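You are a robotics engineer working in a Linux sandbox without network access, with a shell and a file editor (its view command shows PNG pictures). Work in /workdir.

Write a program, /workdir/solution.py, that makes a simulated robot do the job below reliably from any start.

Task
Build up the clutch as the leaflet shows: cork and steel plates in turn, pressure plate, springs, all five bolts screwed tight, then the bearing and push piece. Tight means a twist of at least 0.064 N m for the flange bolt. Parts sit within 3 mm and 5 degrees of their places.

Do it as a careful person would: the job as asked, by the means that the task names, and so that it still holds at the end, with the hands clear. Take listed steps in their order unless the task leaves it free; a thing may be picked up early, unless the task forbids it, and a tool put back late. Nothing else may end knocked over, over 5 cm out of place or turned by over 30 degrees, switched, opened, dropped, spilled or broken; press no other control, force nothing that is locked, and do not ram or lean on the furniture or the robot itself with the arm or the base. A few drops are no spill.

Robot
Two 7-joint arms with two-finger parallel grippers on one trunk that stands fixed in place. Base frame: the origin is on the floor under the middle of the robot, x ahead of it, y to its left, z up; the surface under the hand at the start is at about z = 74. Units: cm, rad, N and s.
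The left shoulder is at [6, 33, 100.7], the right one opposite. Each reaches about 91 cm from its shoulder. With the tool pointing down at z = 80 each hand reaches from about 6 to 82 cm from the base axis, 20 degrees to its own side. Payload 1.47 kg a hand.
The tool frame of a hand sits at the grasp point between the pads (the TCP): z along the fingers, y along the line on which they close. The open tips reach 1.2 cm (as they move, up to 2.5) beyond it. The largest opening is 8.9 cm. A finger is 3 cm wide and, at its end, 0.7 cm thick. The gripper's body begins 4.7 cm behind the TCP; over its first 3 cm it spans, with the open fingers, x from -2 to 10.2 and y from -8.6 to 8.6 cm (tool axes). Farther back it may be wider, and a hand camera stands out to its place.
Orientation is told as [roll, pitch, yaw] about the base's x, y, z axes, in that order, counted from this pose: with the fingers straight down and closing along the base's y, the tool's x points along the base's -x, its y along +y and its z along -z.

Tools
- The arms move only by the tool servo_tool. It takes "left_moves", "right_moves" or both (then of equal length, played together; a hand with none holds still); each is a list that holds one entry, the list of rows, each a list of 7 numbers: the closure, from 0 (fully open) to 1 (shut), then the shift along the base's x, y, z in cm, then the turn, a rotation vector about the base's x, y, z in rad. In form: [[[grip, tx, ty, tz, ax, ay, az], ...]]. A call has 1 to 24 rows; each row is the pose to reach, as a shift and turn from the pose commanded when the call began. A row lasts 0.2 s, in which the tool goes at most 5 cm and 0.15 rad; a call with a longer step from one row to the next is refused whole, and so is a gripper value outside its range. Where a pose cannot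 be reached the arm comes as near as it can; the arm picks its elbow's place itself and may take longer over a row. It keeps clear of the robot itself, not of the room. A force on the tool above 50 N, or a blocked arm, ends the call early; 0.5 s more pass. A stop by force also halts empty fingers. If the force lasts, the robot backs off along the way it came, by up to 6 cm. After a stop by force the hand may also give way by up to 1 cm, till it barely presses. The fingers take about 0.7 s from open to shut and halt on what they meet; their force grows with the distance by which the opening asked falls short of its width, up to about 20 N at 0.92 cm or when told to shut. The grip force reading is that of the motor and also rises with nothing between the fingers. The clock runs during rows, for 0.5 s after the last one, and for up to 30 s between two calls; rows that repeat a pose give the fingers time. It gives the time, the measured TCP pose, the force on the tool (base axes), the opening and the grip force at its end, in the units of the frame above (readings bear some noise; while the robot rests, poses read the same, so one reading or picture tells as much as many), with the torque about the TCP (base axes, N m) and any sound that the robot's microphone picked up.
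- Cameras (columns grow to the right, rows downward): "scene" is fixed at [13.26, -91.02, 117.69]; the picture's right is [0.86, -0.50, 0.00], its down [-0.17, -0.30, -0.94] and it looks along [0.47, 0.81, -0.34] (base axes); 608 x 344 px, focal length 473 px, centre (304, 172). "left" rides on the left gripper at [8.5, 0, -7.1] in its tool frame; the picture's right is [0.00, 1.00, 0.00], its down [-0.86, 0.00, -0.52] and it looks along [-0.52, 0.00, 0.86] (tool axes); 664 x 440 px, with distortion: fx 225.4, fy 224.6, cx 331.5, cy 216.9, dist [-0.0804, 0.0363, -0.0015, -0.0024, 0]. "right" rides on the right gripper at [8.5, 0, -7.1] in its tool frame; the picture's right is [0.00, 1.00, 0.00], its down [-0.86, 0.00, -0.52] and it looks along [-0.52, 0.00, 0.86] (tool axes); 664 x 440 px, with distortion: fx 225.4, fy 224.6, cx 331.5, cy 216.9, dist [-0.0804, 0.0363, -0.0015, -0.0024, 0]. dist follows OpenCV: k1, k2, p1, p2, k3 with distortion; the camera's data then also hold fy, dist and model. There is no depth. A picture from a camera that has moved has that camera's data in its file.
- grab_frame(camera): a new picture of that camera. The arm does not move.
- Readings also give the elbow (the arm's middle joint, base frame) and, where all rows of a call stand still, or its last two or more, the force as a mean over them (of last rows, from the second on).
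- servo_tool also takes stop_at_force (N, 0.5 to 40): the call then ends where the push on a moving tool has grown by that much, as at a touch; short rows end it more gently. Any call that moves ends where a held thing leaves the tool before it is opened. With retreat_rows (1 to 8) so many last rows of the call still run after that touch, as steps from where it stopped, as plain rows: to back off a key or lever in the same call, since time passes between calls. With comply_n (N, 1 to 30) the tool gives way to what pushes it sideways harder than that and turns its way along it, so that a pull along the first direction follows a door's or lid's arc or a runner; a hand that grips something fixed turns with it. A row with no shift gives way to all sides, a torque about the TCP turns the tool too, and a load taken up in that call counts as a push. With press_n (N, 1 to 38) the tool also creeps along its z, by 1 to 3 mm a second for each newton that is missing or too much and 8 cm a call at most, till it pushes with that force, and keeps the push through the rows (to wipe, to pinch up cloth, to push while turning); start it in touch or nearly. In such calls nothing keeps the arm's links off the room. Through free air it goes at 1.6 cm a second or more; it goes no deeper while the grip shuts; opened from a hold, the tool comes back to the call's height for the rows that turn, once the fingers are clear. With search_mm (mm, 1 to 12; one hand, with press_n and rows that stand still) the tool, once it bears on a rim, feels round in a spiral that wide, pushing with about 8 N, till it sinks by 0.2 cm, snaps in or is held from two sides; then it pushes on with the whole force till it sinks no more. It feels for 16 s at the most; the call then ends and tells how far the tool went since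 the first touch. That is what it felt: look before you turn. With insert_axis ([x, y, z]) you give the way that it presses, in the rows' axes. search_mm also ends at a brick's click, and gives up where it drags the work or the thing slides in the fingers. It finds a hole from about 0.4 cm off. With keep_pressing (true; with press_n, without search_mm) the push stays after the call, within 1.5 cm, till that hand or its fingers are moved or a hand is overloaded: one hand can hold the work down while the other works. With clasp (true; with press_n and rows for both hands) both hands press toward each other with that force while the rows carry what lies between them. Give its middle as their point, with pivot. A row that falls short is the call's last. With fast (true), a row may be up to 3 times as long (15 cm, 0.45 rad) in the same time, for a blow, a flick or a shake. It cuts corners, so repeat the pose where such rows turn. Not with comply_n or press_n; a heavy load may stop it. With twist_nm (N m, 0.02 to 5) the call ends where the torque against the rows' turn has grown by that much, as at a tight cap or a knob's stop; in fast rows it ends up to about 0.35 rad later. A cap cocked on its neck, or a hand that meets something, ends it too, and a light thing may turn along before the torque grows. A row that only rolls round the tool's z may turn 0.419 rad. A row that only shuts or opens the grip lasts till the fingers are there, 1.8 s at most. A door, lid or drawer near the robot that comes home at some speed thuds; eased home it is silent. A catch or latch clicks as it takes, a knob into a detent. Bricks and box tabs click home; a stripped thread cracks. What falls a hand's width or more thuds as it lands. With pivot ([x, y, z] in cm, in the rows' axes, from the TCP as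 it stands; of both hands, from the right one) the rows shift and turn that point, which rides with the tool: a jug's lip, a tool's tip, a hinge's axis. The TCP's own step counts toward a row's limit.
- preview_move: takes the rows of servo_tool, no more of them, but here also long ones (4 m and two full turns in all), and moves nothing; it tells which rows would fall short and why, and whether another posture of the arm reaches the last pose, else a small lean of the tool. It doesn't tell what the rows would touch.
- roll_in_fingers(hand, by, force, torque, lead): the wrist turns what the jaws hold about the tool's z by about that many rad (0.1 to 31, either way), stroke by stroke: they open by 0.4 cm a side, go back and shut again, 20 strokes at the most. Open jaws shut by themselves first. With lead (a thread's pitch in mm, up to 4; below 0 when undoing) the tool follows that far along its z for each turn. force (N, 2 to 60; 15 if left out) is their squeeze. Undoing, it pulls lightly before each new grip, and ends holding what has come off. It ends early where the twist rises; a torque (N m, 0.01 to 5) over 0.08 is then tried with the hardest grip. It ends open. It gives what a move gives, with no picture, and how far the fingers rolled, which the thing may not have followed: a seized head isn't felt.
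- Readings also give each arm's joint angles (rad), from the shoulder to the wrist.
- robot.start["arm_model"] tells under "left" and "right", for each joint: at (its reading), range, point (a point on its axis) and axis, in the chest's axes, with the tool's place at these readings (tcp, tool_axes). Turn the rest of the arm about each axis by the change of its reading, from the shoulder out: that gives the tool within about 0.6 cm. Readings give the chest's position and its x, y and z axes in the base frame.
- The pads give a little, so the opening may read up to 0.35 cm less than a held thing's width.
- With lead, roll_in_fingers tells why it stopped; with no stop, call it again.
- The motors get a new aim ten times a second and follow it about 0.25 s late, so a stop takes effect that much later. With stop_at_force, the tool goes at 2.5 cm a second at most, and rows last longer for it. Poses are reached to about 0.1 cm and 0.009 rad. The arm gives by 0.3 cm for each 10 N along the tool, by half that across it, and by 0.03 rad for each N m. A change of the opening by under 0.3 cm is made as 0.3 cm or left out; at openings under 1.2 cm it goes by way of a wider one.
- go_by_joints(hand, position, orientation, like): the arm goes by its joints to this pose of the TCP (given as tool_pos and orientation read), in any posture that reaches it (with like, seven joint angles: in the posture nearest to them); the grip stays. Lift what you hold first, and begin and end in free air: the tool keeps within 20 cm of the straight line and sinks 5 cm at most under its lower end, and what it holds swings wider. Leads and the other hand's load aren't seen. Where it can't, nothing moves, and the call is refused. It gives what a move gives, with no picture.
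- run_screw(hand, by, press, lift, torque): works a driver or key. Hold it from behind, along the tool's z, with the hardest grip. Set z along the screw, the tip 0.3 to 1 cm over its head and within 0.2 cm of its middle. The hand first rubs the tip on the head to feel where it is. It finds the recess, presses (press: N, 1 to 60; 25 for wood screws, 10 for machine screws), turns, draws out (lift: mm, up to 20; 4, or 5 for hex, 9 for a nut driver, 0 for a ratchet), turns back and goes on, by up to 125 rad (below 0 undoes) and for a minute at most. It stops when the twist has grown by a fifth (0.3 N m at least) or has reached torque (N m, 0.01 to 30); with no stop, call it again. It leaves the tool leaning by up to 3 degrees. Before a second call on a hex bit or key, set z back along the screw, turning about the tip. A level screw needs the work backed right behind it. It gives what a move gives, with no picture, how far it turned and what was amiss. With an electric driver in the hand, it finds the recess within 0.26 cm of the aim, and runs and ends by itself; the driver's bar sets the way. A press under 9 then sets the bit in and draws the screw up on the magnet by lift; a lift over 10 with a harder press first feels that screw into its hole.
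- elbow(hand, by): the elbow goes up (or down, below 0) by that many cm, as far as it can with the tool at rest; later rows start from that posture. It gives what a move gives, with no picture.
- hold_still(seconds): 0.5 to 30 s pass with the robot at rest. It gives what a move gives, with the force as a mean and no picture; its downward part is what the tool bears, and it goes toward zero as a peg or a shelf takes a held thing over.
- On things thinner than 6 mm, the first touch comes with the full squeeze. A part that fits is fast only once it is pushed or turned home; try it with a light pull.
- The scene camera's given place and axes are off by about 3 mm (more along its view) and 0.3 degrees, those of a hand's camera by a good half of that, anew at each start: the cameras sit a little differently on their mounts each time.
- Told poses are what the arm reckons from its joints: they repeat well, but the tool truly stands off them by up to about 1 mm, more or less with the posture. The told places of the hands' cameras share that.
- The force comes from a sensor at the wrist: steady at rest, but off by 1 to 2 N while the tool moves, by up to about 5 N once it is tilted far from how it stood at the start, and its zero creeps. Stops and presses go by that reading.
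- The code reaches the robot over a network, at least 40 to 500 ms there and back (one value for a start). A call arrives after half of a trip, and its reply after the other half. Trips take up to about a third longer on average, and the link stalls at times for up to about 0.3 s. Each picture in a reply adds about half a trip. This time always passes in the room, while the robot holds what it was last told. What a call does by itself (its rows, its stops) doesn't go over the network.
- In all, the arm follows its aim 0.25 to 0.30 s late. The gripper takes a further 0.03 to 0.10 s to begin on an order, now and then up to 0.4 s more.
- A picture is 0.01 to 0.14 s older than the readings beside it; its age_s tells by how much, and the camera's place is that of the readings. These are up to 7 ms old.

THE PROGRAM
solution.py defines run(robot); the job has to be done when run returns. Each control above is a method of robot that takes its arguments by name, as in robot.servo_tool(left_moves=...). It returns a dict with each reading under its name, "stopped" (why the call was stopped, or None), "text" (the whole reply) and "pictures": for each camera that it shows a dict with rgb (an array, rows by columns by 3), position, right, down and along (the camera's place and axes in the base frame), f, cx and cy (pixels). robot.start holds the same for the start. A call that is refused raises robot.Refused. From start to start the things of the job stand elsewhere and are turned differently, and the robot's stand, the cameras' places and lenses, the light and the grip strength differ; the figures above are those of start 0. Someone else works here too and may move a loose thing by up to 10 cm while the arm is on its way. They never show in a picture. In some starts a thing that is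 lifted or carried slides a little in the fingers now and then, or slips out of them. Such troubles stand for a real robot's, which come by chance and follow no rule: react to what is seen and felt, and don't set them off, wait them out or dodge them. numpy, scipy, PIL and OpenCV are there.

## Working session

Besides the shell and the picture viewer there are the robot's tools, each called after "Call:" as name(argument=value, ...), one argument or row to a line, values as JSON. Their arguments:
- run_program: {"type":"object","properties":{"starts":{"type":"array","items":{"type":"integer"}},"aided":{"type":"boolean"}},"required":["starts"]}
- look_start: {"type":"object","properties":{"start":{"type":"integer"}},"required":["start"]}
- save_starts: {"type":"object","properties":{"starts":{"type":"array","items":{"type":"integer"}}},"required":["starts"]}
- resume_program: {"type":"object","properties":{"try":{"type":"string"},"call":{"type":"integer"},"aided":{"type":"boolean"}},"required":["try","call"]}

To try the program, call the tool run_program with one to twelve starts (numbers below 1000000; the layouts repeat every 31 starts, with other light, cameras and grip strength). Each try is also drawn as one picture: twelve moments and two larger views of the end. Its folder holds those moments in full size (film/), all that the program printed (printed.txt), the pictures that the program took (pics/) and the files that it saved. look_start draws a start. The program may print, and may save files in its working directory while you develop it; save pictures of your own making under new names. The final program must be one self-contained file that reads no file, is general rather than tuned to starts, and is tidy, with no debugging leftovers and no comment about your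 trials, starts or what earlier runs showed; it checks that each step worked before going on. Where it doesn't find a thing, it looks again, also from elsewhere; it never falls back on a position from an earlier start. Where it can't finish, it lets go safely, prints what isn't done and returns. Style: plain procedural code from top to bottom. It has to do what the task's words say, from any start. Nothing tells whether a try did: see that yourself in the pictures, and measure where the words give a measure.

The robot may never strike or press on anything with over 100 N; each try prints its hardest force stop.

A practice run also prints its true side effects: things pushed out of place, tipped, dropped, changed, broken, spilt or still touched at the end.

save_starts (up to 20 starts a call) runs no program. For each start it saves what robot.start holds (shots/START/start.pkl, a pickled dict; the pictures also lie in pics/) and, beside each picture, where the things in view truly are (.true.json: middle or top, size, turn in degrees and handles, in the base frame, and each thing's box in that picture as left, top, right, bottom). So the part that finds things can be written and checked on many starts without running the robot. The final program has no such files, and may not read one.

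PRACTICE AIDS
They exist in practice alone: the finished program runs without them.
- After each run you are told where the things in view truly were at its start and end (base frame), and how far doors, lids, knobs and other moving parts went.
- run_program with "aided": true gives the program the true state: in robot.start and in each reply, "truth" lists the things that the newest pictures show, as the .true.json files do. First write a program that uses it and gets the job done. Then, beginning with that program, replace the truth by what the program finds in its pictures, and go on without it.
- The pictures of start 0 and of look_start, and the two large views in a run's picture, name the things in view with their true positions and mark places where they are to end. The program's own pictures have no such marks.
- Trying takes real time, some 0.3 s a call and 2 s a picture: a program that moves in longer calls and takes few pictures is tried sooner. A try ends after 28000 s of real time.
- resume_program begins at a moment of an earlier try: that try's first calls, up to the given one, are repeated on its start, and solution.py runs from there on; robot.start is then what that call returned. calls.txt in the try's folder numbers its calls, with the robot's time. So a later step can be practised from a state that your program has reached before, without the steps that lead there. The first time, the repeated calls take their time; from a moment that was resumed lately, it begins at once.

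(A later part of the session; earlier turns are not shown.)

```bash
cd /workdir/dev; cat c_find.py
```

```text
# ---------------------------------------------------------------- the things and their shapes

BENCH = 74.
BASE_TOP, WOOD_TOP, RACK_FLOOR = 74.8, 75.4, 74.5
WALL_TOP, POST_TOP = 80.7, 82.57
POST_CIRCLE = 2.85

# Coaxial cylinders (radius, from, to) about a thing's middle; its axis points up once it is fitted.
SHAPES = {'cork': [(6.45, -.15, .15)], 'steel': [(5.85, -.1, .1)], 'plate': [(5.8, -1.6, .2), (1.6, .2, 1.6)],
          'spring': [(.78, -1.6, 1.6)], 'bolt': [(.66, .1, 1.1), (.9, -.1, .1), (.28, -1.1, -.1)],
          'bearing': [(1.3, -.5, .5)], 'push piece': [(.8, 0, 1.2), (.48, -1.2, 0)],
          'basket': [(7.35, 1, 3.8), (6.55, 3.8, 6.75)], 'post': [(.5, -2, .08)], 'base screw': [(.7, 0, .6)]}
RINGS = ('cork', 'steel')
SMALL = ('spring', 'bearing', 'bolt', 'push piece')
HEADED = ('bolt', 'push piece')
LYING_TILT = {'spring': PI / 2, 'bearing': PI / 2, 'bolt': 1.885, 'push piece': PI / 2}
REPEATS = {'cork': 8, 'steel': 12, 'plate': 5}
BORE = {'cork': 4.7, 'steel': 4.35}
WALL = {'cork': (4.73, 5.89), 'steel': (4.68, 5.8)}


def thing(kind, centre, axis=UP, yaw=0.):
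    return Record(kind=kind, centre=np.array(centre, float), axis=unit(np.array(axis, float)), yaw=yaw, fit=1., rivals={})


def attitude(part):
    """A thing's axes: x toward a tab, tooth or hole, z along its axis."""
    return turn_onto(UP, part.axis) @ turn_z(part.yaw)


def circle(radius, count, z=0.):
    return polar(np.arange(count) * 2 * PI / count, radius) + UP * z


def hulls(part, grow=0.):
    """Convex pieces that make up a thing, each as points."""
    if part.kind in RINGS:
        outer, low, high = SHAPES[part.kind][0]
        rims = np.stack([circle(r, 24, z) for r in (BORE[part.kind] - grow, outer + grow) for z in (low, high)], 1)
        pieces = np.concatenate([rims, np.roll(rims, 1, 0)], 1)
    else:
        pieces = np.array([np.r_[circle(r + grow, 20, low - grow), circle(r + grow, 20, high + grow)]
                           for r, low, high in SHAPES[part.kind]])
    return pieces @ attitude(part).T + part.centre


def painted(view, parts, grow=0.):
    mask = np.zeros(view.free.shape, np.uint8)
    for part in parts:
        for piece in hulls(part, grow):
            paint_hull(view, mask, piece)
    return mask


def fixtures():
    """The basket with all that is fitted to it."""
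    basket = world.basket
    screws = circle(9.9, 4, BASE_TOP - BENCH) @ turn_z(basket.yaw + PI / 4).T + basket.centre
    return [basket] + [thing('base screw', p) for p in screws] + [thing('post', p) for p in posts()] + world.fitted


def posts(centre=None):
    basket = world.basket
    return circle(POST_CIRCLE, 5) @ turn_z(basket.yaw).T + level(basket.centre if centre is None else centre) + UP * POST_TOP


# ---------------------------------------------------------------- maps of the bench from several pictures

CELL = .25


def map_points(z):
    return np.dstack([*np.mgrid[24:100:CELL, -76:72:CELL], np.full((int(76 / CELL), int(148 / CELL)), z)])


def cell_of(points):
    index = np.round((points[..., :2] - [24, -76]) / CELL).astype(int)
    return index[..., 0].clip(0, int(76 / CELL) - 1), index[..., 1].clip(0, int(148 / CELL) - 1)


def bench_map(views, images, masks, points):
    """The mean of one image per view over points, near views counting most, and the number of views behind it."""
    total, weight, count = np.zeros(points.shape[:2]), 1e-9, np.zeros(points.shape[:2])
    for view, image, mask in zip(views, images, masks):
        pixels = project(view, points)
        distance = norm(points - view.origin)
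        seen = (sample(mask, pixels) > .5) & (distance < 1.75 * (view.origin[2] - BENCH))
        total, weight, count = total + seen * sample(image, pixels) / 255 / distance ** 2, weight + seen / distance ** 2, count + seen
    return (total / weight).astype(np.float32), count


def band_mean(image, inner, outer):
    reach = int(outer / CELL) + 1
    radius = np.hypot(*np.mgrid[-reach:reach + 1, -reach:reach + 1]) * CELL
    kernel = ((radius >= inner) & (radius <= outer)).astype(np.float32)
    return cv2.filter2D(image, -1, kernel / kernel.sum())


def peaks(score, points, least, apart, most):
    score, found = score.copy(), []
    while len(found) < most and score.max() > least:
        best = np.unravel_index(score.argmax(), score.shape)
        found.append((float(score[best]), points[best]))
        score[norm(level(points - points[best])) < apart] = 0
    return found


def find_basket(views):
    """The basket by its square red base, or None."""
    points = map_points(BASE_TOP)
    red, mat = (bench_map(views, [v.share[name] for v in views], [v.free for v in views], points)[0] for name in ('red', 'mat'))
    offsets = np.dstack(np.mgrid[-11:11.1:CELL, -11:11.1:CELL])
    best = (0, None)
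    for yaw in np.arange(-PI / 4, PI / 4, PI / 36):
        square = abs(offsets @ turn_z(yaw)[:2, :2]).max(2)
        inside, around = (square < 8.5) & (norm(offsets) > 7.5), (square > 8.5) & (square < 10)
        score = cv2.filter2D(red - mat, -1, inside / inside.sum()) - cv2.filter2D(red, -1, around / around.sum())
        for value, p in peaks(score, points, .15, 10, 1):
            best = max(best, (value, thing('basket', level(p) + UP * BENCH, yaw=yaw)), key=lambda b: b[0])
    return best[1]


def bore_contrast(view, places):
    """How much each place looks like a post's top: a light rim round a dark bore."""
    light = np.log(view.rgb.mean(2, dtype=np.float32) + 15)
    rim, bore = (sample(light, project(view, places[..., None, :] + circle(r, 10))) for r in (.38, .19))
    seen = sample(view.free, project(view, places[..., None, :] + circle(.5, 4))).min(-1)
    return np.tanh(rim - bore).mean(-1) * seen


def sight_posts(view, reach, which=range(5)):
    """Where one picture shows the tops of the posts: their numbers and places."""
    places = posts()[list(which)]
    for half, together in ((reach, True), (.1, False)):
        steps = np.linspace(-half, half, 2 * int(max(half / .06, 8)) + 1)
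        shifts = np.stack([*np.meshgrid(steps, steps), np.zeros((len(steps),) * 2)], -1).reshape(-1, 3)
        score = bore_contrast(view, places[:, None] + shifts)
        places = places + shifts[score.sum(0).argmax() if together else score.argmax(1)]
    clear = score.max(1) > .15
    return np.array(which)[clear], places[clear]


def calibrate(hand, views):
    """Finds the basket exactly, and with it how this hand's camera sits on its mount."""
    start, yaw = world.basket.centre.copy(), world.basket.yaw
    sightings = [(view, *sight_posts(view, 1.2)) for view in views]
    sightings = [(view, numbers, project(view, places)) for view, numbers, places in sightings if len(numbers) > 3]
    if len(sightings) < 2:
        return False

    def misfit(x):
        world.basket.centre, world.basket.yaw = start + [*x[6:8], 0], yaw + x[8]
        errors = [x[:3] / [.12, .12, .25], x[3:6] / .003]
        for view, numbers, pixels in sightings:
            aim(view, x[:6])
            errors.append((project(view, posts()[numbers]) - pixels).ravel() / .3)
        return np.concatenate(errors)

    result = least_squares(misfit, np.zeros(9), loss='soft_l1', x_scale=[1, 1, 1, .03, .03, .03, 1, 1, .1])
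    good = np.median(abs(misfit(result.x))) < 1.5
    log('calibrate', hand, result.x[:3], result.x[3:6] * 57.3, world.basket.centre, world.basket.yaw * 57.3, np.median(abs(misfit(result.x))), len(sightings))  #D
    if good:
        world.correction[hand] = result.x[:6]
    else:
        world.basket.centre, world.basket.yaw = start, yaw
    return good


# ---------------------------------------------------------------- rings and pressure plate, by their edges

def outline(kind):
    """Points on a flat thing's edges, their outward directions, and their heights where they face the camera."""
    count = REPEATS[kind]
    if kind == 'plate':
        rim, hole = circle(1, 60), circle(1, 14)
        holes = (circle(POST_CIRCLE, count, .2)[:, None] + .82 * hole).reshape(-1, 3)
        points = np.r_[5.8 * rim + .2 * UP, 1.6 * rim[::3] + 1.6 * UP, holes]
        return points, np.r_[rim, rim[::3], -np.tile(hole, (count, 1))], np.r_[np.full(80, np.nan), holes[:, 2]]
    bore, outside_radius = WALL[kind]
    root, end, half = (outside_radius, 6.42, .55) if kind == 'cork' else (bore, 4.32, .35)
    rim = circle(1, 96)
    plain = abs(wrap(heading(rim), 2 * PI / count)) * root > half + .15
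    outer, inner = rim[plain | (root < 5)], rim[plain | (root > 5)]
    tab = np.array([[end, -.4 * half, 0], [end, .4 * half, 0]]
                   + [[root + f * (end - root), sign * half, 0] for sign in (-1, 1) for f in (.4, .55, .7)])
    outward = np.array([[np.sign(end - root), 0, 0]] * 2 + [[0, sign, 0] for sign in (-1, 1) for _ in range(3)])
    turns = [turn_z(2 * PI * k / count).T for k in range(count)]
    points = np.vstack([outside_radius * outer, bore * inner, *(tab @ R for R in turns)])
    _, low, high = SHAPES[kind][0]
    return points + high * UP, np.vstack([outer, -inner, *(outward @ R for R in turns)]), np.full(len(points), low)


def trace_edges(view, mask, kind, centre, R, reach):
    """The picture's edges near those of a flat thing: model points, pixels, directions across, and weights."""
    points, outward, facing_height = outline(kind)
    facing = (unit(view.origin - points @ R.T - centre) * (outward @ R.T)).sum(1) > 0
    points[facing, 2] = facing_height[facing]
    points, outward = points[np.isfinite(points[:, 2])], outward[np.isfinite(points[:, 2])]
    pixels = project(view, points @ R.T + centre)
    along = unit(project(view, (points + .02 * np.cross(UP, outward)) @ R.T + centre) - pixels)
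    across = along[:, ::-1] * [1, -1]
    steps = np.arange(-reach - 2, reach + 2.01, .25)
    line = pixels[:, None] + steps[:, None] * across[:, None]
    profile = sum(sample(view.rgb, line + k * along[:, None]) for k in (-.8, 0, .8)) / 3
    slope = 4 * norm(gaussian_filter1d(profile, 2.4, axis=1, order=1))
    crest = (slope >= np.roll(slope, 1, 1)) & (slope > np.roll(slope, -1, 1)) & (abs(steps) <= reach)
    score = crest * np.sqrt(slope) * np.exp(-.5 * (steps / reach) ** 2)
    best = score.argmax(1).clip(1, len(steps) - 2)
    before, at, after = (slope[np.arange(len(best)), best + k] for k in (-1, 0, 1))
    offset = steps[best] + .25 * np.clip(.5 * (before - after) / np.minimum(before - 2 * at + after, -1e-6), -1, 1)
    seen = sample(mask, line).min(1) > .5
    weight = np.minimum(at / 6, 1) * (score.max(1) > 0)
    return points[seen], (pixels + offset[:, None] * across)[seen], across[seen], weight[seen]


def strongest(views, masks, kind, centres, turns):
    """Of many poses of a flat thing, the number of the one whose outline falls on the strongest edges."""
    points, outward, _ = outline(kind)
    total, count = 0, 10
    for view, mask in zip(views, masks):
        inner, outer = (project(view, (points + side * outward) @ np.swapaxes(turns, -1, -2) + centres[..., None, :]) for side in (-.14, .14))
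        seen = sample(mask, inner) * sample(mask, outer)
        total = total + (seen * np.minimum(norm(sample(view.rgb, inner) - sample(view.rgb, outer)), 40) ** .5).sum(1)
        count = count + seen.sum(1)
    return np.argmax(total / count)


def search_flat(views, masks, part, reach):
    """Shifts and turns a flat thing to where it roughly fits."""
    centres = part.centre + np.dstack([*np.mgrid[-1:1:15j, -1:1:15j], np.zeros((15, 15))]).reshape(-1, 3) * reach
    part.centre = centres[strongest(views, masks, part.kind, centres, attitude(part))]
    yaws = part.yaw + np.arange(-15, 15) / 15 * PI / REPEATS[part.kind]
    part.yaw = yaws[strongest(views, masks, part.kind, part.centre, turn_onto(UP, part.axis) @ [turn_z(yaw) for yaw in yaws])]


def set_attitude(part, R):
    part.axis, part.yaw = R[:, 2], 0.
    part.yaw = heading(attitude(part).T @ R[:, 0])


def fit_flat(views, part, others=()):
    """Moves a ring or the plate onto the edges that the pictures show; its fit is the share of them found."""
    masks = [view.free * (1 - painted(view, others, .15)) for view in views]
    search_flat(views, masks, part, .8)
    for reach in (4, 3, 2, 1.5):
        if reach > 2:
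            search_flat(views, masks, part, .2)
        centre, R = part.centre, attitude(part)
        edges = [(view, *trace_edges(view, mask, part.kind, centre, R, reach)) for view, mask in zip(views, masks)]
        if sum(len(edge[4]) for edge in edges) < 40:
            part.fit = 0.
            return part
        weight = np.concatenate([edge[4] for edge in edges])

        def distances(x):
            return np.concatenate([((project(view, points @ (turn(x[3:]) @ R).T + centre + x[:3]) - pixels) * across).sum(1)
                                   for view, points, pixels, across, _ in edges])

        x = least_squares(lambda x: np.r_[weight * distances(x), x[:3], 8 * x[3:]], np.zeros(6), loss='cauchy',
                          f_scale=reach / 4, x_scale=[1, 1, 1, .2, .2, .2], max_nfev=12).x
        part.centre = centre + x[:3]
        set_attitude(part, turn(x[3:]) @ R)
        part.fit = float(np.mean((abs(distances(x)) < .8) & (weight > .3)))
    return part


def views_of(views, point, most, screens=()):
    """The nearest of the views that show a place."""
    shown = [view for view in views if sample(view.free * (1 - painted(view, screens)), project(view, point + circle(1., 8))).mean() > .55]
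    return sorted(shown, key=lambda view: norm(view.origin - point))[:most]


def find_flat(views):
    """The loose rings and the pressure plate."""
    points = map_points(WOOD_TOP + .1)
    masks = [view.free * (1 - painted(view, fixtures())) for view in views]
    mat, grey, wood = (bench_map(views, [v.share[name] for v in views], masks, points)[0] for name in ('mat', 'grey', 'wood'))
    grey_band, grey_inside, grey_outside = (band_mean(grey, *band) for band in ((4.9, 5.7), (2, 4.1), (6.4, 7.2)))
    scores = {'steel': grey_band - grey_inside - grey_outside,
              'plate': np.minimum(grey_band, grey_inside) - 2 * grey_outside,
              'cork': band_mean(wood, 4.9, 5.7) + np.minimum(grey_band, .3) - 1.5 * band_mean(mat, 4.9, 5.7)
              - 1 + np.minimum(band_mean(mat, 3.7, 4.4) + band_mean(mat, 6.5, 7.2), .8)}
    found = []
    for value, kind, centre in sorted(((value, kind, centre) for kind, score in scores.items()
                                       for value, centre in peaks(score, points, .3, 4, 6)), key=lambda c: -c[0]):
        if all(norm(centre - other.centre) > 4 for other in found) and norm(level(centre - world.basket.centre)) > 8:
            part = fit_flat(views_of(views, centre, 3), thing(kind, centre), fixtures())
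            if part.fit + value > 1.05 and part.fit > .55 and abs(part.centre[1] - world.basket.centre[1]) < 62:
                found.append(part)
    return found


def resting_poses(kind, terrain):
    """For a grid of places on the bench, the middle and the axis that a flat thing would have if it came to rest there."""
< truncated lines 297-385 >
...v2.findContours(cv2.erode((boards & ~closed(mat, 1)).astype(np.uint8), disc(.75 / CELL)), cv2.RETR_EXTERNAL, cv2.CHAIN_APPROX_NONE)[0]
    world.boards = [map_points(WOOD_TOP)[line[:, 0, 1], line[:, 0, 0]] for line in outlines if cv2.contourArea(line) * CELL ** 2 > 100]
    for rack in world.racks:
        along, across = np.moveaxis(abs((points - rack.centre) @ turn_z(rack.yaw))[..., :2], -1, 0)
        ground[(along < 7.5) & (across < 3.25)] = WOOD_TOP
        ground[(along < 8.5) & (across < 2.3) & (ground > BENCH)] = RACK_FLOOR
    ground[abs((points - world.basket.centre) @ turn_z(world.basket.yaw)).max(2) < 8.55] = BASE_TOP
    known = ground.copy()
    for part in flat:
        raise_to(known, part, 1.)
    strange = closed(opened(~mat & (known == BENCH), 3), 14) & ~mat & (np.cumsum(opened(mat, 3), 0) > 0)
    depth = np.cumsum(strange, 0)
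    depth -= np.maximum.accumulate(depth * ~strange, 0)
    world.ground = np.where(strange, BENCH + np.minimum(1 + 2.4 * CELL * depth, 24), ground).astype(np.float32)
    world.free_mat = mat & (ground == BENCH)
    world.bench = cv2.erode((closed(opened(mat, 1) | (known > BENCH), 6) & ~strange).astype(np.uint8), disc(.75 / CELL)) > 0


# ---------------------------------------------------------------- small parts, by their silhouettes

def broad(mask, radius):
    """The part of a mask that discs of this radius fit into, and a little more."""
    core = cv2.distanceTransform(np.uint8(mask), cv2.DIST_L2, 5) > radius
    return np.uint8(cv2.distanceTransform(np.uint8(~core), cv2.DIST_L2, 5) < 1.25 * radius + 1)


def top_of(part):
    return hulls(part)[..., 2].max()


def plain_top(view, plate):
    """The pixels that show the even top of the pressure plate."""
    inside, cut = np.zeros_like(view.free), np.zeros_like(view.free)
    cups = circle(POST_CIRCLE, 5, .2)[:, None] + circle(1.05, 12)
    for mask, points in ((inside, circle(5.55, 30, .2)), (cut, np.r_[circle(1.8, 20, .2), circle(1.8, 20, 1.7)]), *((cut, cup) for cup in cups)):
        paint_hull(view, mask, points @ attitude(plate).T + plate.centre)
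    return inside * (1 - cut)


def metal_in(view):
    """How much each pixel looks like bare or blackened metal."""
    base, board = np.zeros_like(view.free), np.zeros_like(view.free)
    paint_hull(view, base, corners((-8.8, 8.8, -8.8, 8.8, 0, BASE_TOP - BENCH)) @ turn_z(world.basket.yaw).T + world.basket.centre)
    for points in world.boards:
        paint_hull(view, board, points)
    mat, wood, red = (cv2.dilate(view.share[name], disc(2)) for name in ('mat', 'wood', 'red'))
    seams = np.maximum(np.minimum(mat * (1 - board), np.maximum(wood, red * base)), np.minimum(wood, red * base))
    metal = cv2.add(view.share['grey'], cv2.add(view.share['red'] * (1 - base), view.share['mat'] * board))
    return cv2.morphologyEx(cv2.subtract(metal, seams), cv2.MORPH_OPEN, disc(1))


def evidence(view, kind, others, target):
    """How much each pixel looks like a kind of part that lies near a target, and the pixels that can tell."""
    per_cm = view.told['f'] / max((target - view.origin) @ view.axes[:, 2], 9)
    if kind in ('spring', 'bearing'):
        screens = [part for part in others if part.kind == kind or (part.kind not in SMALL + RINGS and top_of(part) > target[2])]
        mask = view.free * (1 - painted(view, screens, .12))
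        if kind == 'spring':
            return cv2.morphologyEx(view.share['blue'], cv2.MORPH_CLOSE, disc(3)), mask
        seal = cv2.morphologyEx(view.crimson, cv2.MORPH_TOPHAT, disc(.33 * per_cm + .8))
        return np.uint8(255 * np.clip((seal - 4.) / np.maximum(.55 * cv2.dilate(seal, disc(2)), 16), 0, 1)), mask
    metal, mask = metal_in(view), view.free * (1 - painted(view, [part for part in others if part.kind != 'cork'], .12))
    corks = painted(view, [part for part in others if part.kind == 'cork'], .12)
    mask *= (1 - broad(metal * mask * (1 - corks) > 128, 1.9 * per_cm)) * (1 - corks * (1 - broad(metal > 128, .55 * per_cm)))
    for plate in others:
        if plate.kind == 'plate' and plate.centre[2] < target[2]:
            top = plain_top(view, plate) * view.free * (1 - painted(view, [part for part in others if top_of(part) > plate.centre[2] + 1 and part is not plate], .2))
            if top.sum() > 200:
                light = cv2.cvtColor(view.rgb, cv2.COLOR_RGB2GRAY)
                even = cv2.medianBlur(np.where(top, light, np.median(light[top > 0])).astype(np.uint8), 2 * int(2.2 * per_cm) + 1)
                odd = np.uint8(255 * np.clip(abs(np.log((light + 10.) / (even + 10.))) / .13 - 1, 0, 1)) * top
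                metal, mask = np.where(top, cv2.morphologyEx(odd, cv2.MORPH_CLOSE, disc(.3 * per_cm)), metal), mask | top
    return metal, mask


def plain_behind(points, rays):
    """Whether rays through these points end on the bench, rather than on the leaflet or beyond the edge."""
    return world.bench[cell_of(points + rays * (BENCH - points[..., 2:]) / np.minimum(rays[..., 2:], -.1))]


def rays_round(views, part, others):
    """For each view its origin, rays through the space round a part, and what they see; and the rays' spacing."""
    reach = .9 + max(np.hypot(r, max(-low, high)) for r, low, high in SHAPES[part.kind])
    grid = np.dstack(np.mgrid[-1:1:35j, -1:1:35j]).reshape(-1, 2) * reach
    grid, bundles = grid[norm(grid) <= reach], []
    for view in views:
        points = part.centre + grid @ frame(view.axes[:, 0], part.centre - view.origin)[:, :2].T
        values, seen = (sample(image, project(view, points)) for image in evidence(view, part.kind, others, part.centre))
        bundles.append((view.origin, unit(points - view.origin)[seen > .5].astype(np.float32), values[seen > .5] / 255))
    return bundles, reach / 17


def outside(shape, centres, axes, origin, rays):
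    """How far each ray passes outside of a shape's silhouette, for many poses at once. Of a bearing, only the seal counts."""
    if shape is SHAPES['bearing']:
        facing = (unit(origin - centres) * axes).sum(1, keepdims=True)
        return abs(outside([(.87, 0, 0)], centres + .5 * np.sign(facing) * axes, axes, origin, rays)) - .3 * np.minimum(abs(facing), .7)
    offset, axes = (centres - origin).astype(np.float32), axes.astype(np.float32)
    cos, depth = axes @ rays.T, offset @ rays.T
    sin = np.sqrt(np.maximum(1 - cos * cos, 1e-4))
    along = (cos * depth - (offset * axes).sum(1)[:, None]) / sin
    across = np.maximum((offset * offset).sum(1)[:, None] - depth * depth - along * along, 1e-6)
    squash, distance = np.maximum(cos * cos, .01), np.inf
    for radius, low, high in shape:
        beyond = abs(along - sin * (low + high) / 2) - sin * (high - low) / 2
        ends = np.maximum(beyond, 0) ** 2 / squash
        size = np.sqrt(ends + across)
        edge = (size - radius) * size / np.sqrt(ends / squash + across)
        distance = np.minimum(distance, np.maximum(edge, beyond - radius * np.sqrt(squash)))
    return distance


def lowest(shape, centres, axes):
    sin = norm(axes[..., :2])
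    return centres[..., 2] + np.min([end * axes[..., 2] - r * sin for r, low, high in shape for end in (low, high)], 0)


def match_silhouettes(bundles, spacing, shape, centre, axes, prior):
    """Gauss-Newton steps from several axes at once. Returns the best one's cost, centre, axis, overlap and area in sight."""
    seen = np.concatenate([bundle[2] for bundle in bundles])

    def distances(centres, axes):
        return np.hstack([outside(shape, centres, axes, origin, rays) for origin, rays, _ in bundles])

    def misfit(sizes, axes, softness):
        cover = .5 - .5 * np.tanh((distances(sizes[:, :3], axes) - sizes[:, 3:]) / (2 * softness))
        return np.hstack([(cover - seen) * spacing * 8, prior(sizes[:, :3], axes), 8 * sizes[:, 3:]])

    sizes, nudge = np.tile([*centre, 0], (len(axes), 1)), np.vstack([np.zeros(6), .02 * np.eye(6)])
    for softness, keep in zip((.2, .2, .15, .12, .1, .08, .06, .06, .06, .06), (16, 12, 8, 5, 4, 3, 2, 2, 1, 1)):
        across = np.array([frame([.6, .7, .4], axis)[:, :2].T for axis in axes])
        errors = misfit((sizes[:, None] + nudge[:, :4]).reshape(-1, 4),
                        unit(axes[:, None] + nudge[:, 4:] @ across).reshape(-1, 3), softness).reshape(len(axes), 7, -1)
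        slopes, costs = (errors[:, 1:] - errors[:, :1]) / .02, (errors[:, 0] ** 2).sum(1)
        steps = np.linalg.solve(slopes @ slopes.transpose(0, 2, 1) + 2 * np.eye(6), -slopes @ errors[:, 0, :, None])[..., 0]
        steps, best = steps.clip(-.4, .4), np.argsort(costs)[:keep]
        sizes, axes = (sizes + steps[:, :4])[best], unit(axes + (steps[:, None, 4:] @ across)[:, 0])[best]
    return costs.min(), sizes[0, :3], axes[0], *overlap(bundles, spacing, shape, sizes[0, :3], axes[0], sizes[0, 3].clip(-.12, .12))


def overlap(bundles, spacing, shape, centre, axis, grow=0.):
    """The share that a shape's silhouettes and what is seen there have in common, and the area of them that is in sight."""
    seen = np.concatenate([values for _, _, values in bundles])
    distance = np.concatenate([outside(shape, centre[None], axis[None], origin, rays)[0] for origin, rays, _ in bundles]) - grow
    union = np.maximum(distance < 0, seen)[distance < (.3 if shape is SHAPES['bearing'] else 1)].sum() + .3 / spacing ** 2
    return float(seen[distance < 0].sum() / union), np.sum(distance < 0) * spacing ** 2


def on_basket(part, within=7.3):
    return norm(level(part.centre - world.basket.centre)) < within


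def socketed(part):
    """Whether a bolt or the push piece stands in a hole of the holder."""
    return part.kind in HEADED and part.axis[2] > .99 and part.centre[2] < world.ground[cell_of(part.centre)] + .6


def fit_small(views, part, others):
    """Moves a loose small part onto its silhouettes, preferring the attitudes in which it would rest."""
    bundles, spacing = rays_round(views, part, others)
    shape, start = SHAPES[part.kind], part.centre
    around = heights(others)[cell_of(start + np.array([circle(r, 16) for r in (0, .4, .8, 1.2, 1.6, 2.)]))]
    floor, may_lean = around[:4].min(), np.ptp(around) > .15
    standing, lying = UP[None], polar(np.arange(8) * PI / 4)
    tilts = [(None, np.vstack([part.axis, unit(lying), unit(lying[::2] + UP), unit(lying[::2] - UP)])), (0., standing)]
    tilts += [(LYING_TILT[part.kind], lying)] + [(PI, -standing)] * (part.kind in HEADED)
    results = []
    for tilt, axes in tilts:
        in_hole = tilt == 0 and part.kind in HEADED and np.median(around[:3]) > WOOD_TOP - .1
        shown = shape[:-1] if in_hole else shape

        def prior(centres, axes):
            lean = 0 * axes if tilt is None else axes - unit(level(axes)) * np.sin(tilt) - UP * np.cos(tilt)
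            sunk = np.minimum(lowest(shown, centres, axes) - floor + .05, 0)
            return np.hstack([.7 * (centres - start), 30 * lean, 12 * sunk[:, None]])

        cost, *found = match_silhouettes(bundles, spacing, shown, start, axes, prior)
        results.append((cost if tilt is not None else cost * 1.3 + 2 if may_lean else cost * 2 + 5, *found))
    world.results = results  #D
    _, part.centre, part.axis, part.fit, area = min(results, key=lambda result: result[0])
    afloat = lowest(shape, part.centre, part.axis) - min(around.max(), 99 if on_basket(part) else WOOD_TOP + .4)
    part.fit -= .3 * max(afloat - .4, 0) + .15 * max(3 - area, 0)
    if part.kind not in HEADED and part.axis[2] < 0:
        part.axis = -part.axis
    if part.axis[2] > .997:
        resting = np.array([np.median(around[:2]), around[:3].max()]) - [[shape[-1][1]], [shape[-2 % len(shape)][1]]]
        miss = min((resting - part.centre[2]).ravel(), key=abs)
        part.centre, part.axis = part.centre + UP * miss * (abs(miss) < .5), UP
    return part


def blobs(views, kind, others, points, most):
    """Places where the views agree on a small patch that looks like a kind of part."""
    images, masks = zip(*(evidence(view, kind, others, points.mean((0, 1)) + 2 * UP) for view in views))
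    if kind == 'bearing':
        images = [cv2.morphologyEx(image, cv2.MORPH_CLOSE, disc(.8 * view.told['f'] / (view.origin - points[0, 0])[2])) for view, image in zip(views, images)]
    score, where = np.zeros(points.shape[:2], np.float32), points.copy()
    for height in (.7, 1.4, 2.1, 2.8):
        share, count = bench_map(views, images, masks, points + UP * height)
        middle = band_mean(share, 0, .7) / np.maximum(band_mean(np.float32(count > 0), 0, .7), .6)
        layer = (middle - .7 * band_mean(share, 2, 2.8)) * np.minimum(.6 + .2 * count, 1) + .001 * height
        where[layer > score] = (points + UP * height)[layer > score]
        score = np.maximum(score, layer)
    return peaks(score * world.bench[cell_of(points)], where, .15 if kind == 'bearing' else .4, 1.6, most)


def darkness(views, part):
    """How much of a part's head is dark, as most views show it."""
    spots = [part.centre + .45 * part.axis + circle(.3, 12) @ frame(view.axes[:, 0], part.centre - view.origin).T for view in views]
    return float(np.median([sample(view.share['dark'], project(view, p)).mean() / 255 for view, p in zip(views, spots)]))


def identify(views, centre, kinds, others):
    """The small part of one of these kinds that best explains a patch."""
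    parts = [fit_small(views, thing(kind, centre), others) for kind in kinds]
    for part in parts:
        part.rivals, dark = dict(zip(kinds, parts)), darkness(views, part)
        part.fit -= .25 * max({'bolt': dark - .5, 'push piece': .7 - dark}.get(part.kind, 0), 0)
    return max(parts, key=lambda part: part.fit)


def find_small(views, others, points):
    """The loose small parts over some points of the bench or of the fitted plate."""
    found, screens = [], [world.basket] * int(points[0, 0, 2] < WALL_TOP)
    for kinds, most in ((('spring',), 8), (('bearing',), 4), (HEADED, 12)):
        for _, centre in blobs(views, kinds[0], others + found, points, most):
            near = views_of(views, centre, 4, screens)
            if near and all(norm(centre - other.centre) > 1.2 for other in found):
                part = identify(near, centre, kinds, others + found)
                apart = all(norm(part.centre - other.centre) > 1.1 for other in found)
                if part.fit > .45 and apart and not (on_basket(part, 6.6) and part.centre[2] < WALL_TOP):
                    found.append(part)
    return found


def sort_out(parts):
    """Names the small parts so that they match, as well as they can, those that the job still needs."""
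    needed = [kind for kind in world.to_fit if kind in SMALL]
    scores = np.array([[part.rivals[kind].fit if kind in part.rivals else 0 for kind in needed] for part in parts])
    parts = list(parts)
    for row, column in zip(*linear_sum_assignment(-scores.reshape(len(parts), len(needed)))):
        if scores[row, column] > .35:
            parts[row] = parts[row].rivals[needed[column]]
    return parts
```

```bash
cd /workdir/dev; cat d_plan.py
```

```text
# ---------------------------------------------------------------- getting about

PARKED = {hand: (np.array([33., 44. * side, 97.]), turn_z(1.6 * side) @ POINTING_DOWN) for hand, side in SIDE.items()}


def box_points(box, spacing):
    steps = [np.linspace(low, high, int(np.ceil((high - low) / s)) + 1) for low, high, s in zip(box[::2], box[1::2], spacing)]
    return np.stack(np.meshgrid(*steps), -1).reshape(-1, 3)


@lru_cache
def hand_points(opening, width):
    """Points, in tool axes, that fill the room the hand takes while it closes from an opening to a width."""
    stroke = np.array([0, 0, (opening - width) / 2, 0, 0, 0])
    finger = np.vstack([box_points(box - stroke, spacing) for box, spacing in zip(FINGER_BOXES, ((.3, .25, .8), (.5, .45, .9), (.7, .7, 1)))])
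    knuckles = opening / 2 + 4.3
    return np.vstack([on_finger(finger, -1, opening), on_finger(finger, 1, opening),
                      box_points((-2.2, 2.2, -knuckles, knuckles, -8, -4.7), (1.1, 1, 1.7)),
                      box_points((2, 11, -3, 3, -12, -6.2), (1.2, 1.2, 2)), box_points((-4.5, 4.5, -6.5, 6.5, -22, -7.7), (2, 2, 3))])


def clearance(terrain, p, R, points):
    placed = points @ R.T + p
    return (placed[:, 2] - terrain[cell_of(placed)]).min()


def obstacles(without=None):
    return fixtures() + [part for part in world.parts if part is not without]


def as_held(held, p, R):
    """The held part as a thing in the room, with the tool at this pose."""
    part = thing(held.kind, p + R @ held.centre)
    set_attitude(part, R @ held.axes)
    return part


def check_hold(hand):
    held = world.held[hand]
    if held and gap(hand) < held.width * .55:
        world.held[hand] = None
        raise Setback(f'the {held.kind} slipped out')


def safe_heights(hand, path, opening):
    """How high the tool has to be at each pose of a path to pass over what is on the bench."""
    line = np.array([p for p, _ in path])
    if world.ground is None:
        return line[:, 2]
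    terrain = cv2.dilate(heights(obstacles()), disc(1.2 / CELL))
    points = hand_points(round(opening, 1), 0)
    if world.held[hand]:
        points = np.vstack([points, *hulls(as_held(world.held[hand], np.zeros(3), np.eye(3)))])
    needed = np.array([p[2] + 1 - clearance(terrain, p, R, points) for p, R in path])
    way = np.cumsum([0] + [norm(level(q - p)) + 10 * angle_between(R, Q) for (p, R), (q, Q) in zip(path, path[1:])])
    return np.maximum(line[:, 2], (needed - 1.2 * np.maximum(abs(way[:, None] - way) - 5, 0)).max(1))


def sweep(hand, p, R, opening):
    """Goes up, over and to just above a pose. False if the arm falls short of it."""
    held, (p0, R0) = world.held[hand], pose(hand)
    path = [(p0, R0), *swing_path(hand, p, R, 1 if held else 1.7)]
    safe = safe_heights(hand, path, max(gap(hand), opening))
    usual = posture(hand, p0, R0)
    contorted = usual is not None and abs(usual - joints(hand)).max() > .9
    path = [(level(q) + UP * (safe.max() + 4 if contorted else z), Q) for (q, Q), z in zip(path, safe)]
    if path[0][0][2] > p0[2] + .2:
        move(hand, path[0][0], step=3.)
        check_hold(hand)
    if not held:
        world.closure[hand] = 1 - opening / WIDEST
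    if contorted: log('   contorted', hand, joints(hand), usual)  #D
    if not (contorted and go_by_joints(hand, *path[-1])):
        follow(hand, path[1:], fast=not held)
    check_hold(hand)
    return norm(pose(hand)[0] - path[-1][0]) < 1.5 and angle_between(pose(hand)[1], R) < .12


def travel(hand, p, R, opening=None, alone=True):
    """Takes a hand to a pose in free air, rising over whatever is on the way."""
    if alone:
        park(OTHER[hand])
    opening = gap(hand) if opening is None else opening
    if not sweep(hand, p, R, opening):
        log('   fell short', hand, p, pose(hand)[0], joints(hand))  #D
        near = np.array([42., 20. * SIDE[hand], 100.])
        move(hand, pose(hand)[0] + 4 * UP - 3 * unit(level(pose(hand)[0] - shoulder(hand))))
        go_by_joints(hand, near, straight_down(hand, near))
        if not sweep(hand, p, R, opening):
            raise Setback('the arm found no way')
    if norm(pose(hand)[0] - p) > .3 or abs(gap(hand) - opening) > .3:
        move(hand, p, R, step=3.)
    check_hold(hand)
    if norm(pose(hand)[0] - p) > .6:
        raise Setback('the hand did not get there')


def park(hand):
    if norm(pose(hand)[0] - PARKED[hand][0]) > 3:
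        travel(hand, *PARKED[hand], alone=False)


def look(hand):
    reply = world.robot.grab_frame(camera=hand)
    world.truth = reply.get('truth'); world.count += 1  #D
    world.meta.append(dict(hand=hand, pic={k: v for k, v in reply['pictures'][hand].items() if k != 'rgb'}, pose=pose(hand), gap=gap(hand), truth=world.truth, time=world.readings['time'], name=sys._getframe(1).f_code.co_name, held=world.held[hand] and dict(vars(world.held[hand])), correction=world.correction[hand], offset=world.offset[hand])); pickle.dump(world.meta, open('meta.pkl', 'wb'))  #D
    return make_view(hand, reply['pictures'][hand], pose(hand), gap(hand))


def tries(place):
    """How often picking something up has come to nothing here."""
    return sum(norm(level(place - other)) < 2 for other in world.tried_at)


def viewpoints(hand, target, without=None):
    """Two tool poses from which the camera sees a place from well apart, or as many as there are."""
    terrain = heights(obstacles(without))
    padded, bearing, options = cv2.dilate(terrain, disc(1.2 / CELL)), heading(target - shoulder(hand)), []
    for lean, yaw in product((0, .25, .5, .75), np.linspace(-2.6, 2.6, 11)):
        R = turn(-polar(bearing + PI / 2, lean)) @ turn_z(bearing + PI + yaw) @ POINTING_DOWN
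        sight = R @ unit(CAMERA_LOOKS + [.07, 0, 0])
        lines = target + circle(1., 6, .3)[:, None] - np.arange(1.5, 12, .5)[:, None] * sight
        hidden = ((lines[..., 2] < terrain[cell_of(lines)]).any(1) | ~plain_behind(lines[:, 0], sight)).mean()
        for distance in (16, 19, 22, 26):
            p = target - distance * sight - R @ CAMERA_AT
            if clearance(padded, p, R, hand_points(3., 0)) > 1.2:
                if posture(hand, p, R) is not None:
                    options.append(Record(p=p, R=R, sight=sight, yaw=yaw, cost=distance / 30 + .3 * lean + 3 * hidden
                                          + .4 * np.sin(1.5 * yaw) * np.sin(2 * tries(target))))
                break
    pairs = list(combinations(options, 2)) or [(option, option) for option in options]
    if not pairs:
        return 99, []
    costs = [a.cost + b.cost + 2.5 * max(.9 - norm(a.sight - b.sight), 0) + .1 * abs(a.yaw - b.yaw) for a, b in pairs]
    now = joints(hand)[6]
    return min(costs), sorted(pairs[np.argmin(costs)], key=lambda o: abs(posture(hand, o.p, o.R)[6] - now))


def showing_place(hand, R):
    """A place of the tool, close to the basket, where its camera sees the held part against plain mat."""
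    held, terrain = world.held[hand], heights(obstacles())
    busy = np.where(world.free_mat & (terrain == BENCH), 0, np.maximum(terrain, BENCH + .6))
    padded, sight, options = cv2.dilate(terrain, disc(1.2 / CELL)), R @ unit(held.centre - CAMERA_AT), []
    for centre in np.vstack([circle(radius, 18, 12.5) for radius in (9.5, 12, 15, 19)]) + world.basket.centre:
        lines = centre + np.r_[circle(2.4, 10), circle(1.2, 6)][:, None] + np.linspace(0, -12.5 / sight[2], 30)[:, None] * sight
        p = centre - R @ held.centre
        if clearance(padded, p, R, hand_points(3., 0)) > 1.2:
            cost = 40 * (lines[..., 2] < busy[cell_of(lines)]).any(1).mean() + norm(centre - world.basket.centre) + .5 * norm(p - pose(hand)[0])
            options.append((cost, len(options), p))
    return next((p for *_, p in sorted(options) if reaches(hand, p, R, 3)), None)


def look_round(hand, spots):
    views = []
    for spot in spots:
        travel(hand, spot.p, spot.R, 3.)
        views.append(look(hand))
    return views


# ---------------------------------------------------------------- grips

# The width between the pads, and from where to where along the axis the finger tips may end, in a grip from above.
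END_GRIP = {'spring': (1.5, .7, 1.05), 'bolt': (1.25, .22, .65), 'push piece': (1.6, .5, .8), 'bearing': (2.55, -.1, .2),
            'plate': (3.15, .7, 1.15)}
# The width between the pads, and how far behind the part's middle they begin, in a grip that leaves its top free.
SIDE_GRIP = {'spring': (1.5, -.1), 'bolt': (.55, .45), 'push piece': (.95, .35)}
# The height of a part's middle where it first can touch on its way in, and where it is to be let go.
ENTRY = {'cork': 80.9, 'steel': 80.8, 'plate': 84.25, 'spring': 84.25, 'bolt': 83.75, 'bearing': 82.8, 'push piece': 84.}
SEATED = {'cork': 80.5, 'steel': 80.5, 'plate': 80.7, 'spring': 80.9, 'bolt': 83.3, 'bearing': 82.3, 'push piece': 82.8}
# The height of the highest thing over a seat once its part is home.
TOP = {'plate': 82.3, 'spring': 82.65, 'bolt': 83.85, 'bearing': 82.8, 'push piece': 84.}


def tool_axes(closing, lean):
    z = turn(closing * lean) @ -UP
    return np.stack([np.cross(closing, z), closing, z], -1)


def ring_grips(part):
    """Grips on a ring's wall: use, tool axes, place of the tips, width, how much higher they may be, and cost."""
    radius, width = (5.45, 1.8) if part.kind == 'cork' else (5.1, 1.6)
    tilt = turn_onto(UP, part.axis) if part.axis[2] < .99 else np.eye(3)
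    for angle, lean, sign in product(np.arange(0, 2 * PI, PI / 45), (0, -.14, .14, -.28, .28), (-1, 1)):
        R = tilt @ tool_axes(sign * polar(angle), lean)
        tips = part.centre + turn_onto(UP, part.axis) @ (polar(angle, radius) + UP * (SHAPES[part.kind][0][1] - .35))
        if R[2, 2] < -.65:
            yield 'fit', R, tips, width, .6, 3 * abs(lean) + abs(R[2, 1])


def body_grips(part):
    """Grips across a whole part, in the same terms: from its top, from its side for passing it on, or anyhow."""
    tilted = abs(part.axis[2]) < .99
    square = heading(part.axis) + PI / 2 if tilted else 0
    outline_points = np.vstack(hulls(part)) - part.centre
    for k, lean, offset in product(range(24), (0, -.1, .1, -.2, .2, -.3, .3, -.4, .4, -.5, .5, -.62, .62, -.8, .8), (0, -.8, .8)):
        R = tool_axes(polar(square + k * PI / 12), lean)
        x, closing, z = R.T
        cost = 1.5 * abs(lean) + .6 * abs(offset)
        for axis in [part.axis, -part.axis][:1 + (part.kind in ('spring', 'bearing'))] if k % 12 == 0 or not tilted else ():
            slant = np.arccos(np.clip(-z @ axis, -1, 1))
            if slant < .65:
                width, deepest, highest = END_GRIP[part.kind]
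                deepest += {'bolt': .67, 'plate': 1.1 + abs(offset)}.get(part.kind, 0) * np.tan(slant)
                yield 'fit', R, part.centre + deepest * axis + offset * x, width, highest - deepest, cost + slant, axis
            elif part.kind in SIDE_GRIP and 1.5 < slant < 2.1 and x @ axis > 0 and offset == 0:
                width, edge = SIDE_GRIP[part.kind]
                tips = part.centre - (edge + .3) * axis / (x @ axis) - 1.2 * x + .42 * z
                yield 'pass', R, tips, width, .2, cost, axis
        if part.kind in SMALL:
            low, high = (outline_points @ closing).min(), (outline_points @ closing).max()
            tips = part.centre + (low + high) / 2 * closing + .5 * z + offset * x + .6 * UP * max(part.axis[2], 0) * (part.kind in HEADED)
            yield 'rough', R, tips, high - low, .6, cost + 1 + abs(np.sin(k * PI / 6)) * tilted + (k % 12 == 6) * tilted * .4, part.axis


def possible_grips(part):
    """The grips for which the hand has room, cheapest first."""
    terrain = heights(obstacles(part))
    padded, grips = cv2.dilate(terrain, disc(.5 / CELL)), []
    for use, R, tips, width, spare, cost, *axis in (ring_grips if part.kind in RINGS else body_grips)(part):
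        width = round(width, 1)
        p = tips - tip_reach(width) * R[:, 2]
        for slack in (1.3, .8, .55):
            opening = round(max(width + slack, 1.6), 1)
            rise = max(.08 - clearance(terrain, p, R, hand_points(opening, width)), 0)
            if rise <= spare:
                tight = clearance(padded, p + rise * UP, R, hand_points(opening, width)) < 0
                axes = attitude(part) if not axis or axis[0] @ part.axis > 0 else attitude(part) @ POINTING_DOWN
                grips.append(Record(use=use, p=p + rise * UP, R=R, width=width, opening=opening, axes=axes, rise=rise,
                                    cost=cost + 2 * rise + .5 * tight + 1.3 - slack + (slack < .6)))
                if not tight:
                    break
    return sorted(grips, key=lambda grip: grip.cost)


def hold_of(part, grip, p, R):
    """How a part sits in the fingers once they have closed on it at this pose."""
    centre, axes = R.T @ (part.centre - p), R.T @ grip.axes
    if part.kind not in RINGS and grip.use != 'rough':
        centre[1] = 0
        axes = turn_onto(axes[:, 2], unit(axes[:, 2] * [1, 0, 1])) @ axes
    return Record(kind=part.kind, centre=centre, axes=axes, width=grip.width)


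def end_hold(kind):
    width, deepest, _ = END_GRIP[kind]
    return Record(kind=kind, centre=UP * (tip_reach(width) + deepest + .12), axes=POINTING_DOWN, width=width)


def reaches(hand, p, R, above):
    return posture(hand, p, R) is not None and posture(hand, p + above * UP, R) is not None


def seat_pose(hand, held, seat, wrist=0., firmly=.15):
    """The tool pose in which to let a held part go at its seat, or None. Wrist is the last joint's wished angle."""
    count, options, terrain = REPEATS.get(held.kind, 18), [], world.seat_terrain
    points = hand_points(round(held.width + .7, 1), round(held.width, 1))
    for k in range(count):
        R = turn_z(world.basket.yaw + 2 * PI * k / count) @ held.axes.T
        p = level(seat) + UP * SEATED[held.kind] - R @ held.centre
        if held.kind in RINGS:
            off_gap = abs(wrap(heading(-R @ held.centre * [1, 1, 0] + tip_reach(held.width) * R[:, 2]) - world.basket.yaw - PI, 2 * PI / 5))
            short, cost = WALL_TOP - (points @ R[2] + p[2]).min(), off_gap + 30 * max(off_gap - .19, 0)
        else:
            short = cost = max(.1 - clearance(terrain, p, R, points), 0)
        p = p + short * UP
        if cost < {'bolt': .1, 'push piece': 1.}.get(held.kind, 2.4) and reaches(hand, p, R, 4):
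            options.append((cost + firmly * abs(posture(hand, p, R)[6] - wrist), k, p, R))
    return min(options)[2:] if options else None


def clear_spot(kind):
    """The piece of mat with room for a part that is nearest to the middle in front of the robot."""
    room = cv2.distanceTransform((world.free_mat & (heights(obstacles()) == BENCH)).astype(np.uint8), cv2.DIST_L2, 5) * CELL
    points, needed = map_points(BENCH), 5.5 if kind in SMALL else 7.5
    return points[np.unravel_index((norm(points - [42, 0, BENCH]) + 5 * np.maximum(needed - room, 0)).argmin(), room.shape)]


def rest_pose(hand, held, R0, spot, terrain):
    """The cost and the tool pose for setting a part down so that it is easier to take next time, or None."""
    axis = R0 @ held.axes[:, 2]
    upright = held.kind not in SIDE_GRIP or (held.kind != 'bolt' and axis[2] > .85)
    tilt = LYING_TILT.get(held.kind, 0) * (not upright)
    away = unit(level(axis if norm(level(axis)) > .1 else R0[:, 2] * axis[2] + .01 * R0[:, 0]))
    swing = turn_vector(turn_onto(axis, away * np.sin(tilt) + UP * np.cos(tilt)))
    points, options = hand_points(round(held.width + 1, 1), round(held.width, 1)), []
    for share, yaw in product((1, .75, .5, .25, 0), np.arange(13) * 2 * PI / 13 + .2):
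        R = turn_z(yaw) @ turn(share * swing) @ R0
        if R[2, 2] < -.62:
            part = as_held(held, np.zeros(3), R)
            p = spot - level(part.centre) + UP * (.05 - lowest(SHAPES[held.kind], part.centre, part.axis))
            drop = max(.1 - clearance(terrain, p, R, points), 0)
            facing = (held.kind in HEADED and not upright) * max(abs(heading(part.axis)) - 1.2, 0)
            options.append((2 * (1 - share) * norm(swing) + 1.5 * drop + facing + .3 * R[0, 0] * -1 - .3 * R[0, 2], p + drop * UP, R))
    return next((option for option in sorted(options, key=lambda o: o[0]) if reaches(hand, *option[1:], 6)), None)


def plan_grip(part, seat):
    """The hand and the grip for a part: straight to its seat, else by way of the other hand, else to set it down."""
    world.seat_terrain = heights(fixtures())
    choices = []
    for grip, hand in product(possible_grips(part), SIDE):
        if SIDE[hand] * grip.p[1] > -24 and norm(grip.p - 20 * grip.R[:, 2] - shoulder(hand)) < 73:
            failed = sum(norm(grip.p - p) < 3 and angle_between(grip.R, R) < .6 for p, R in world.failed_grips)
            away = min(norm(pose(hand)[0] - grip.p) / 40, .4) + .12 * angle_between(pose(hand)[1], grip.R)
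            choices.append((grip.cost + failed + away + max(norm(grip.p - shoulder(hand)) - 68, 0) / 20, hand, grip))
    choices.sort(key=lambda choice: choice[0])

    def reachable(uses, most):
        found = 0
        for cost, hand, grip in choices:
            if found < most and grip.use in uses and reaches(hand, grip.p, grip.R, 7):
                found += 1
                yield cost, hand, grip

    if seat is not None:
        for cost, hand, grip in reachable(['fit'], 150):
            if cost < 4.5 and seat_pose(hand, hold_of(part, grip, grip.p, grip.R), seat):
                return hand, grip, 'seat'
        for cost, hand, grip in reachable(['pass'], 40):
            if cost < 4.5 and seat_pose(OTHER[hand], end_hold(part.kind), seat):
                return hand, grip, 'pass'
    spot, terrain, plans = clear_spot(part.kind), heights(obstacles(part)), []
    for cost, hand, grip in reachable(['fit', 'pass', 'rough'], 60):
        rest = rest_pose(hand, hold_of(part, grip, grip.p, grip.R), grip.R, spot, terrain)
        if rest:
            plans.append((cost + rest[0], hand, grip))
    return (*min(plans, key=lambda plan: plan[0])[1:], 'rest') if plans else None
```

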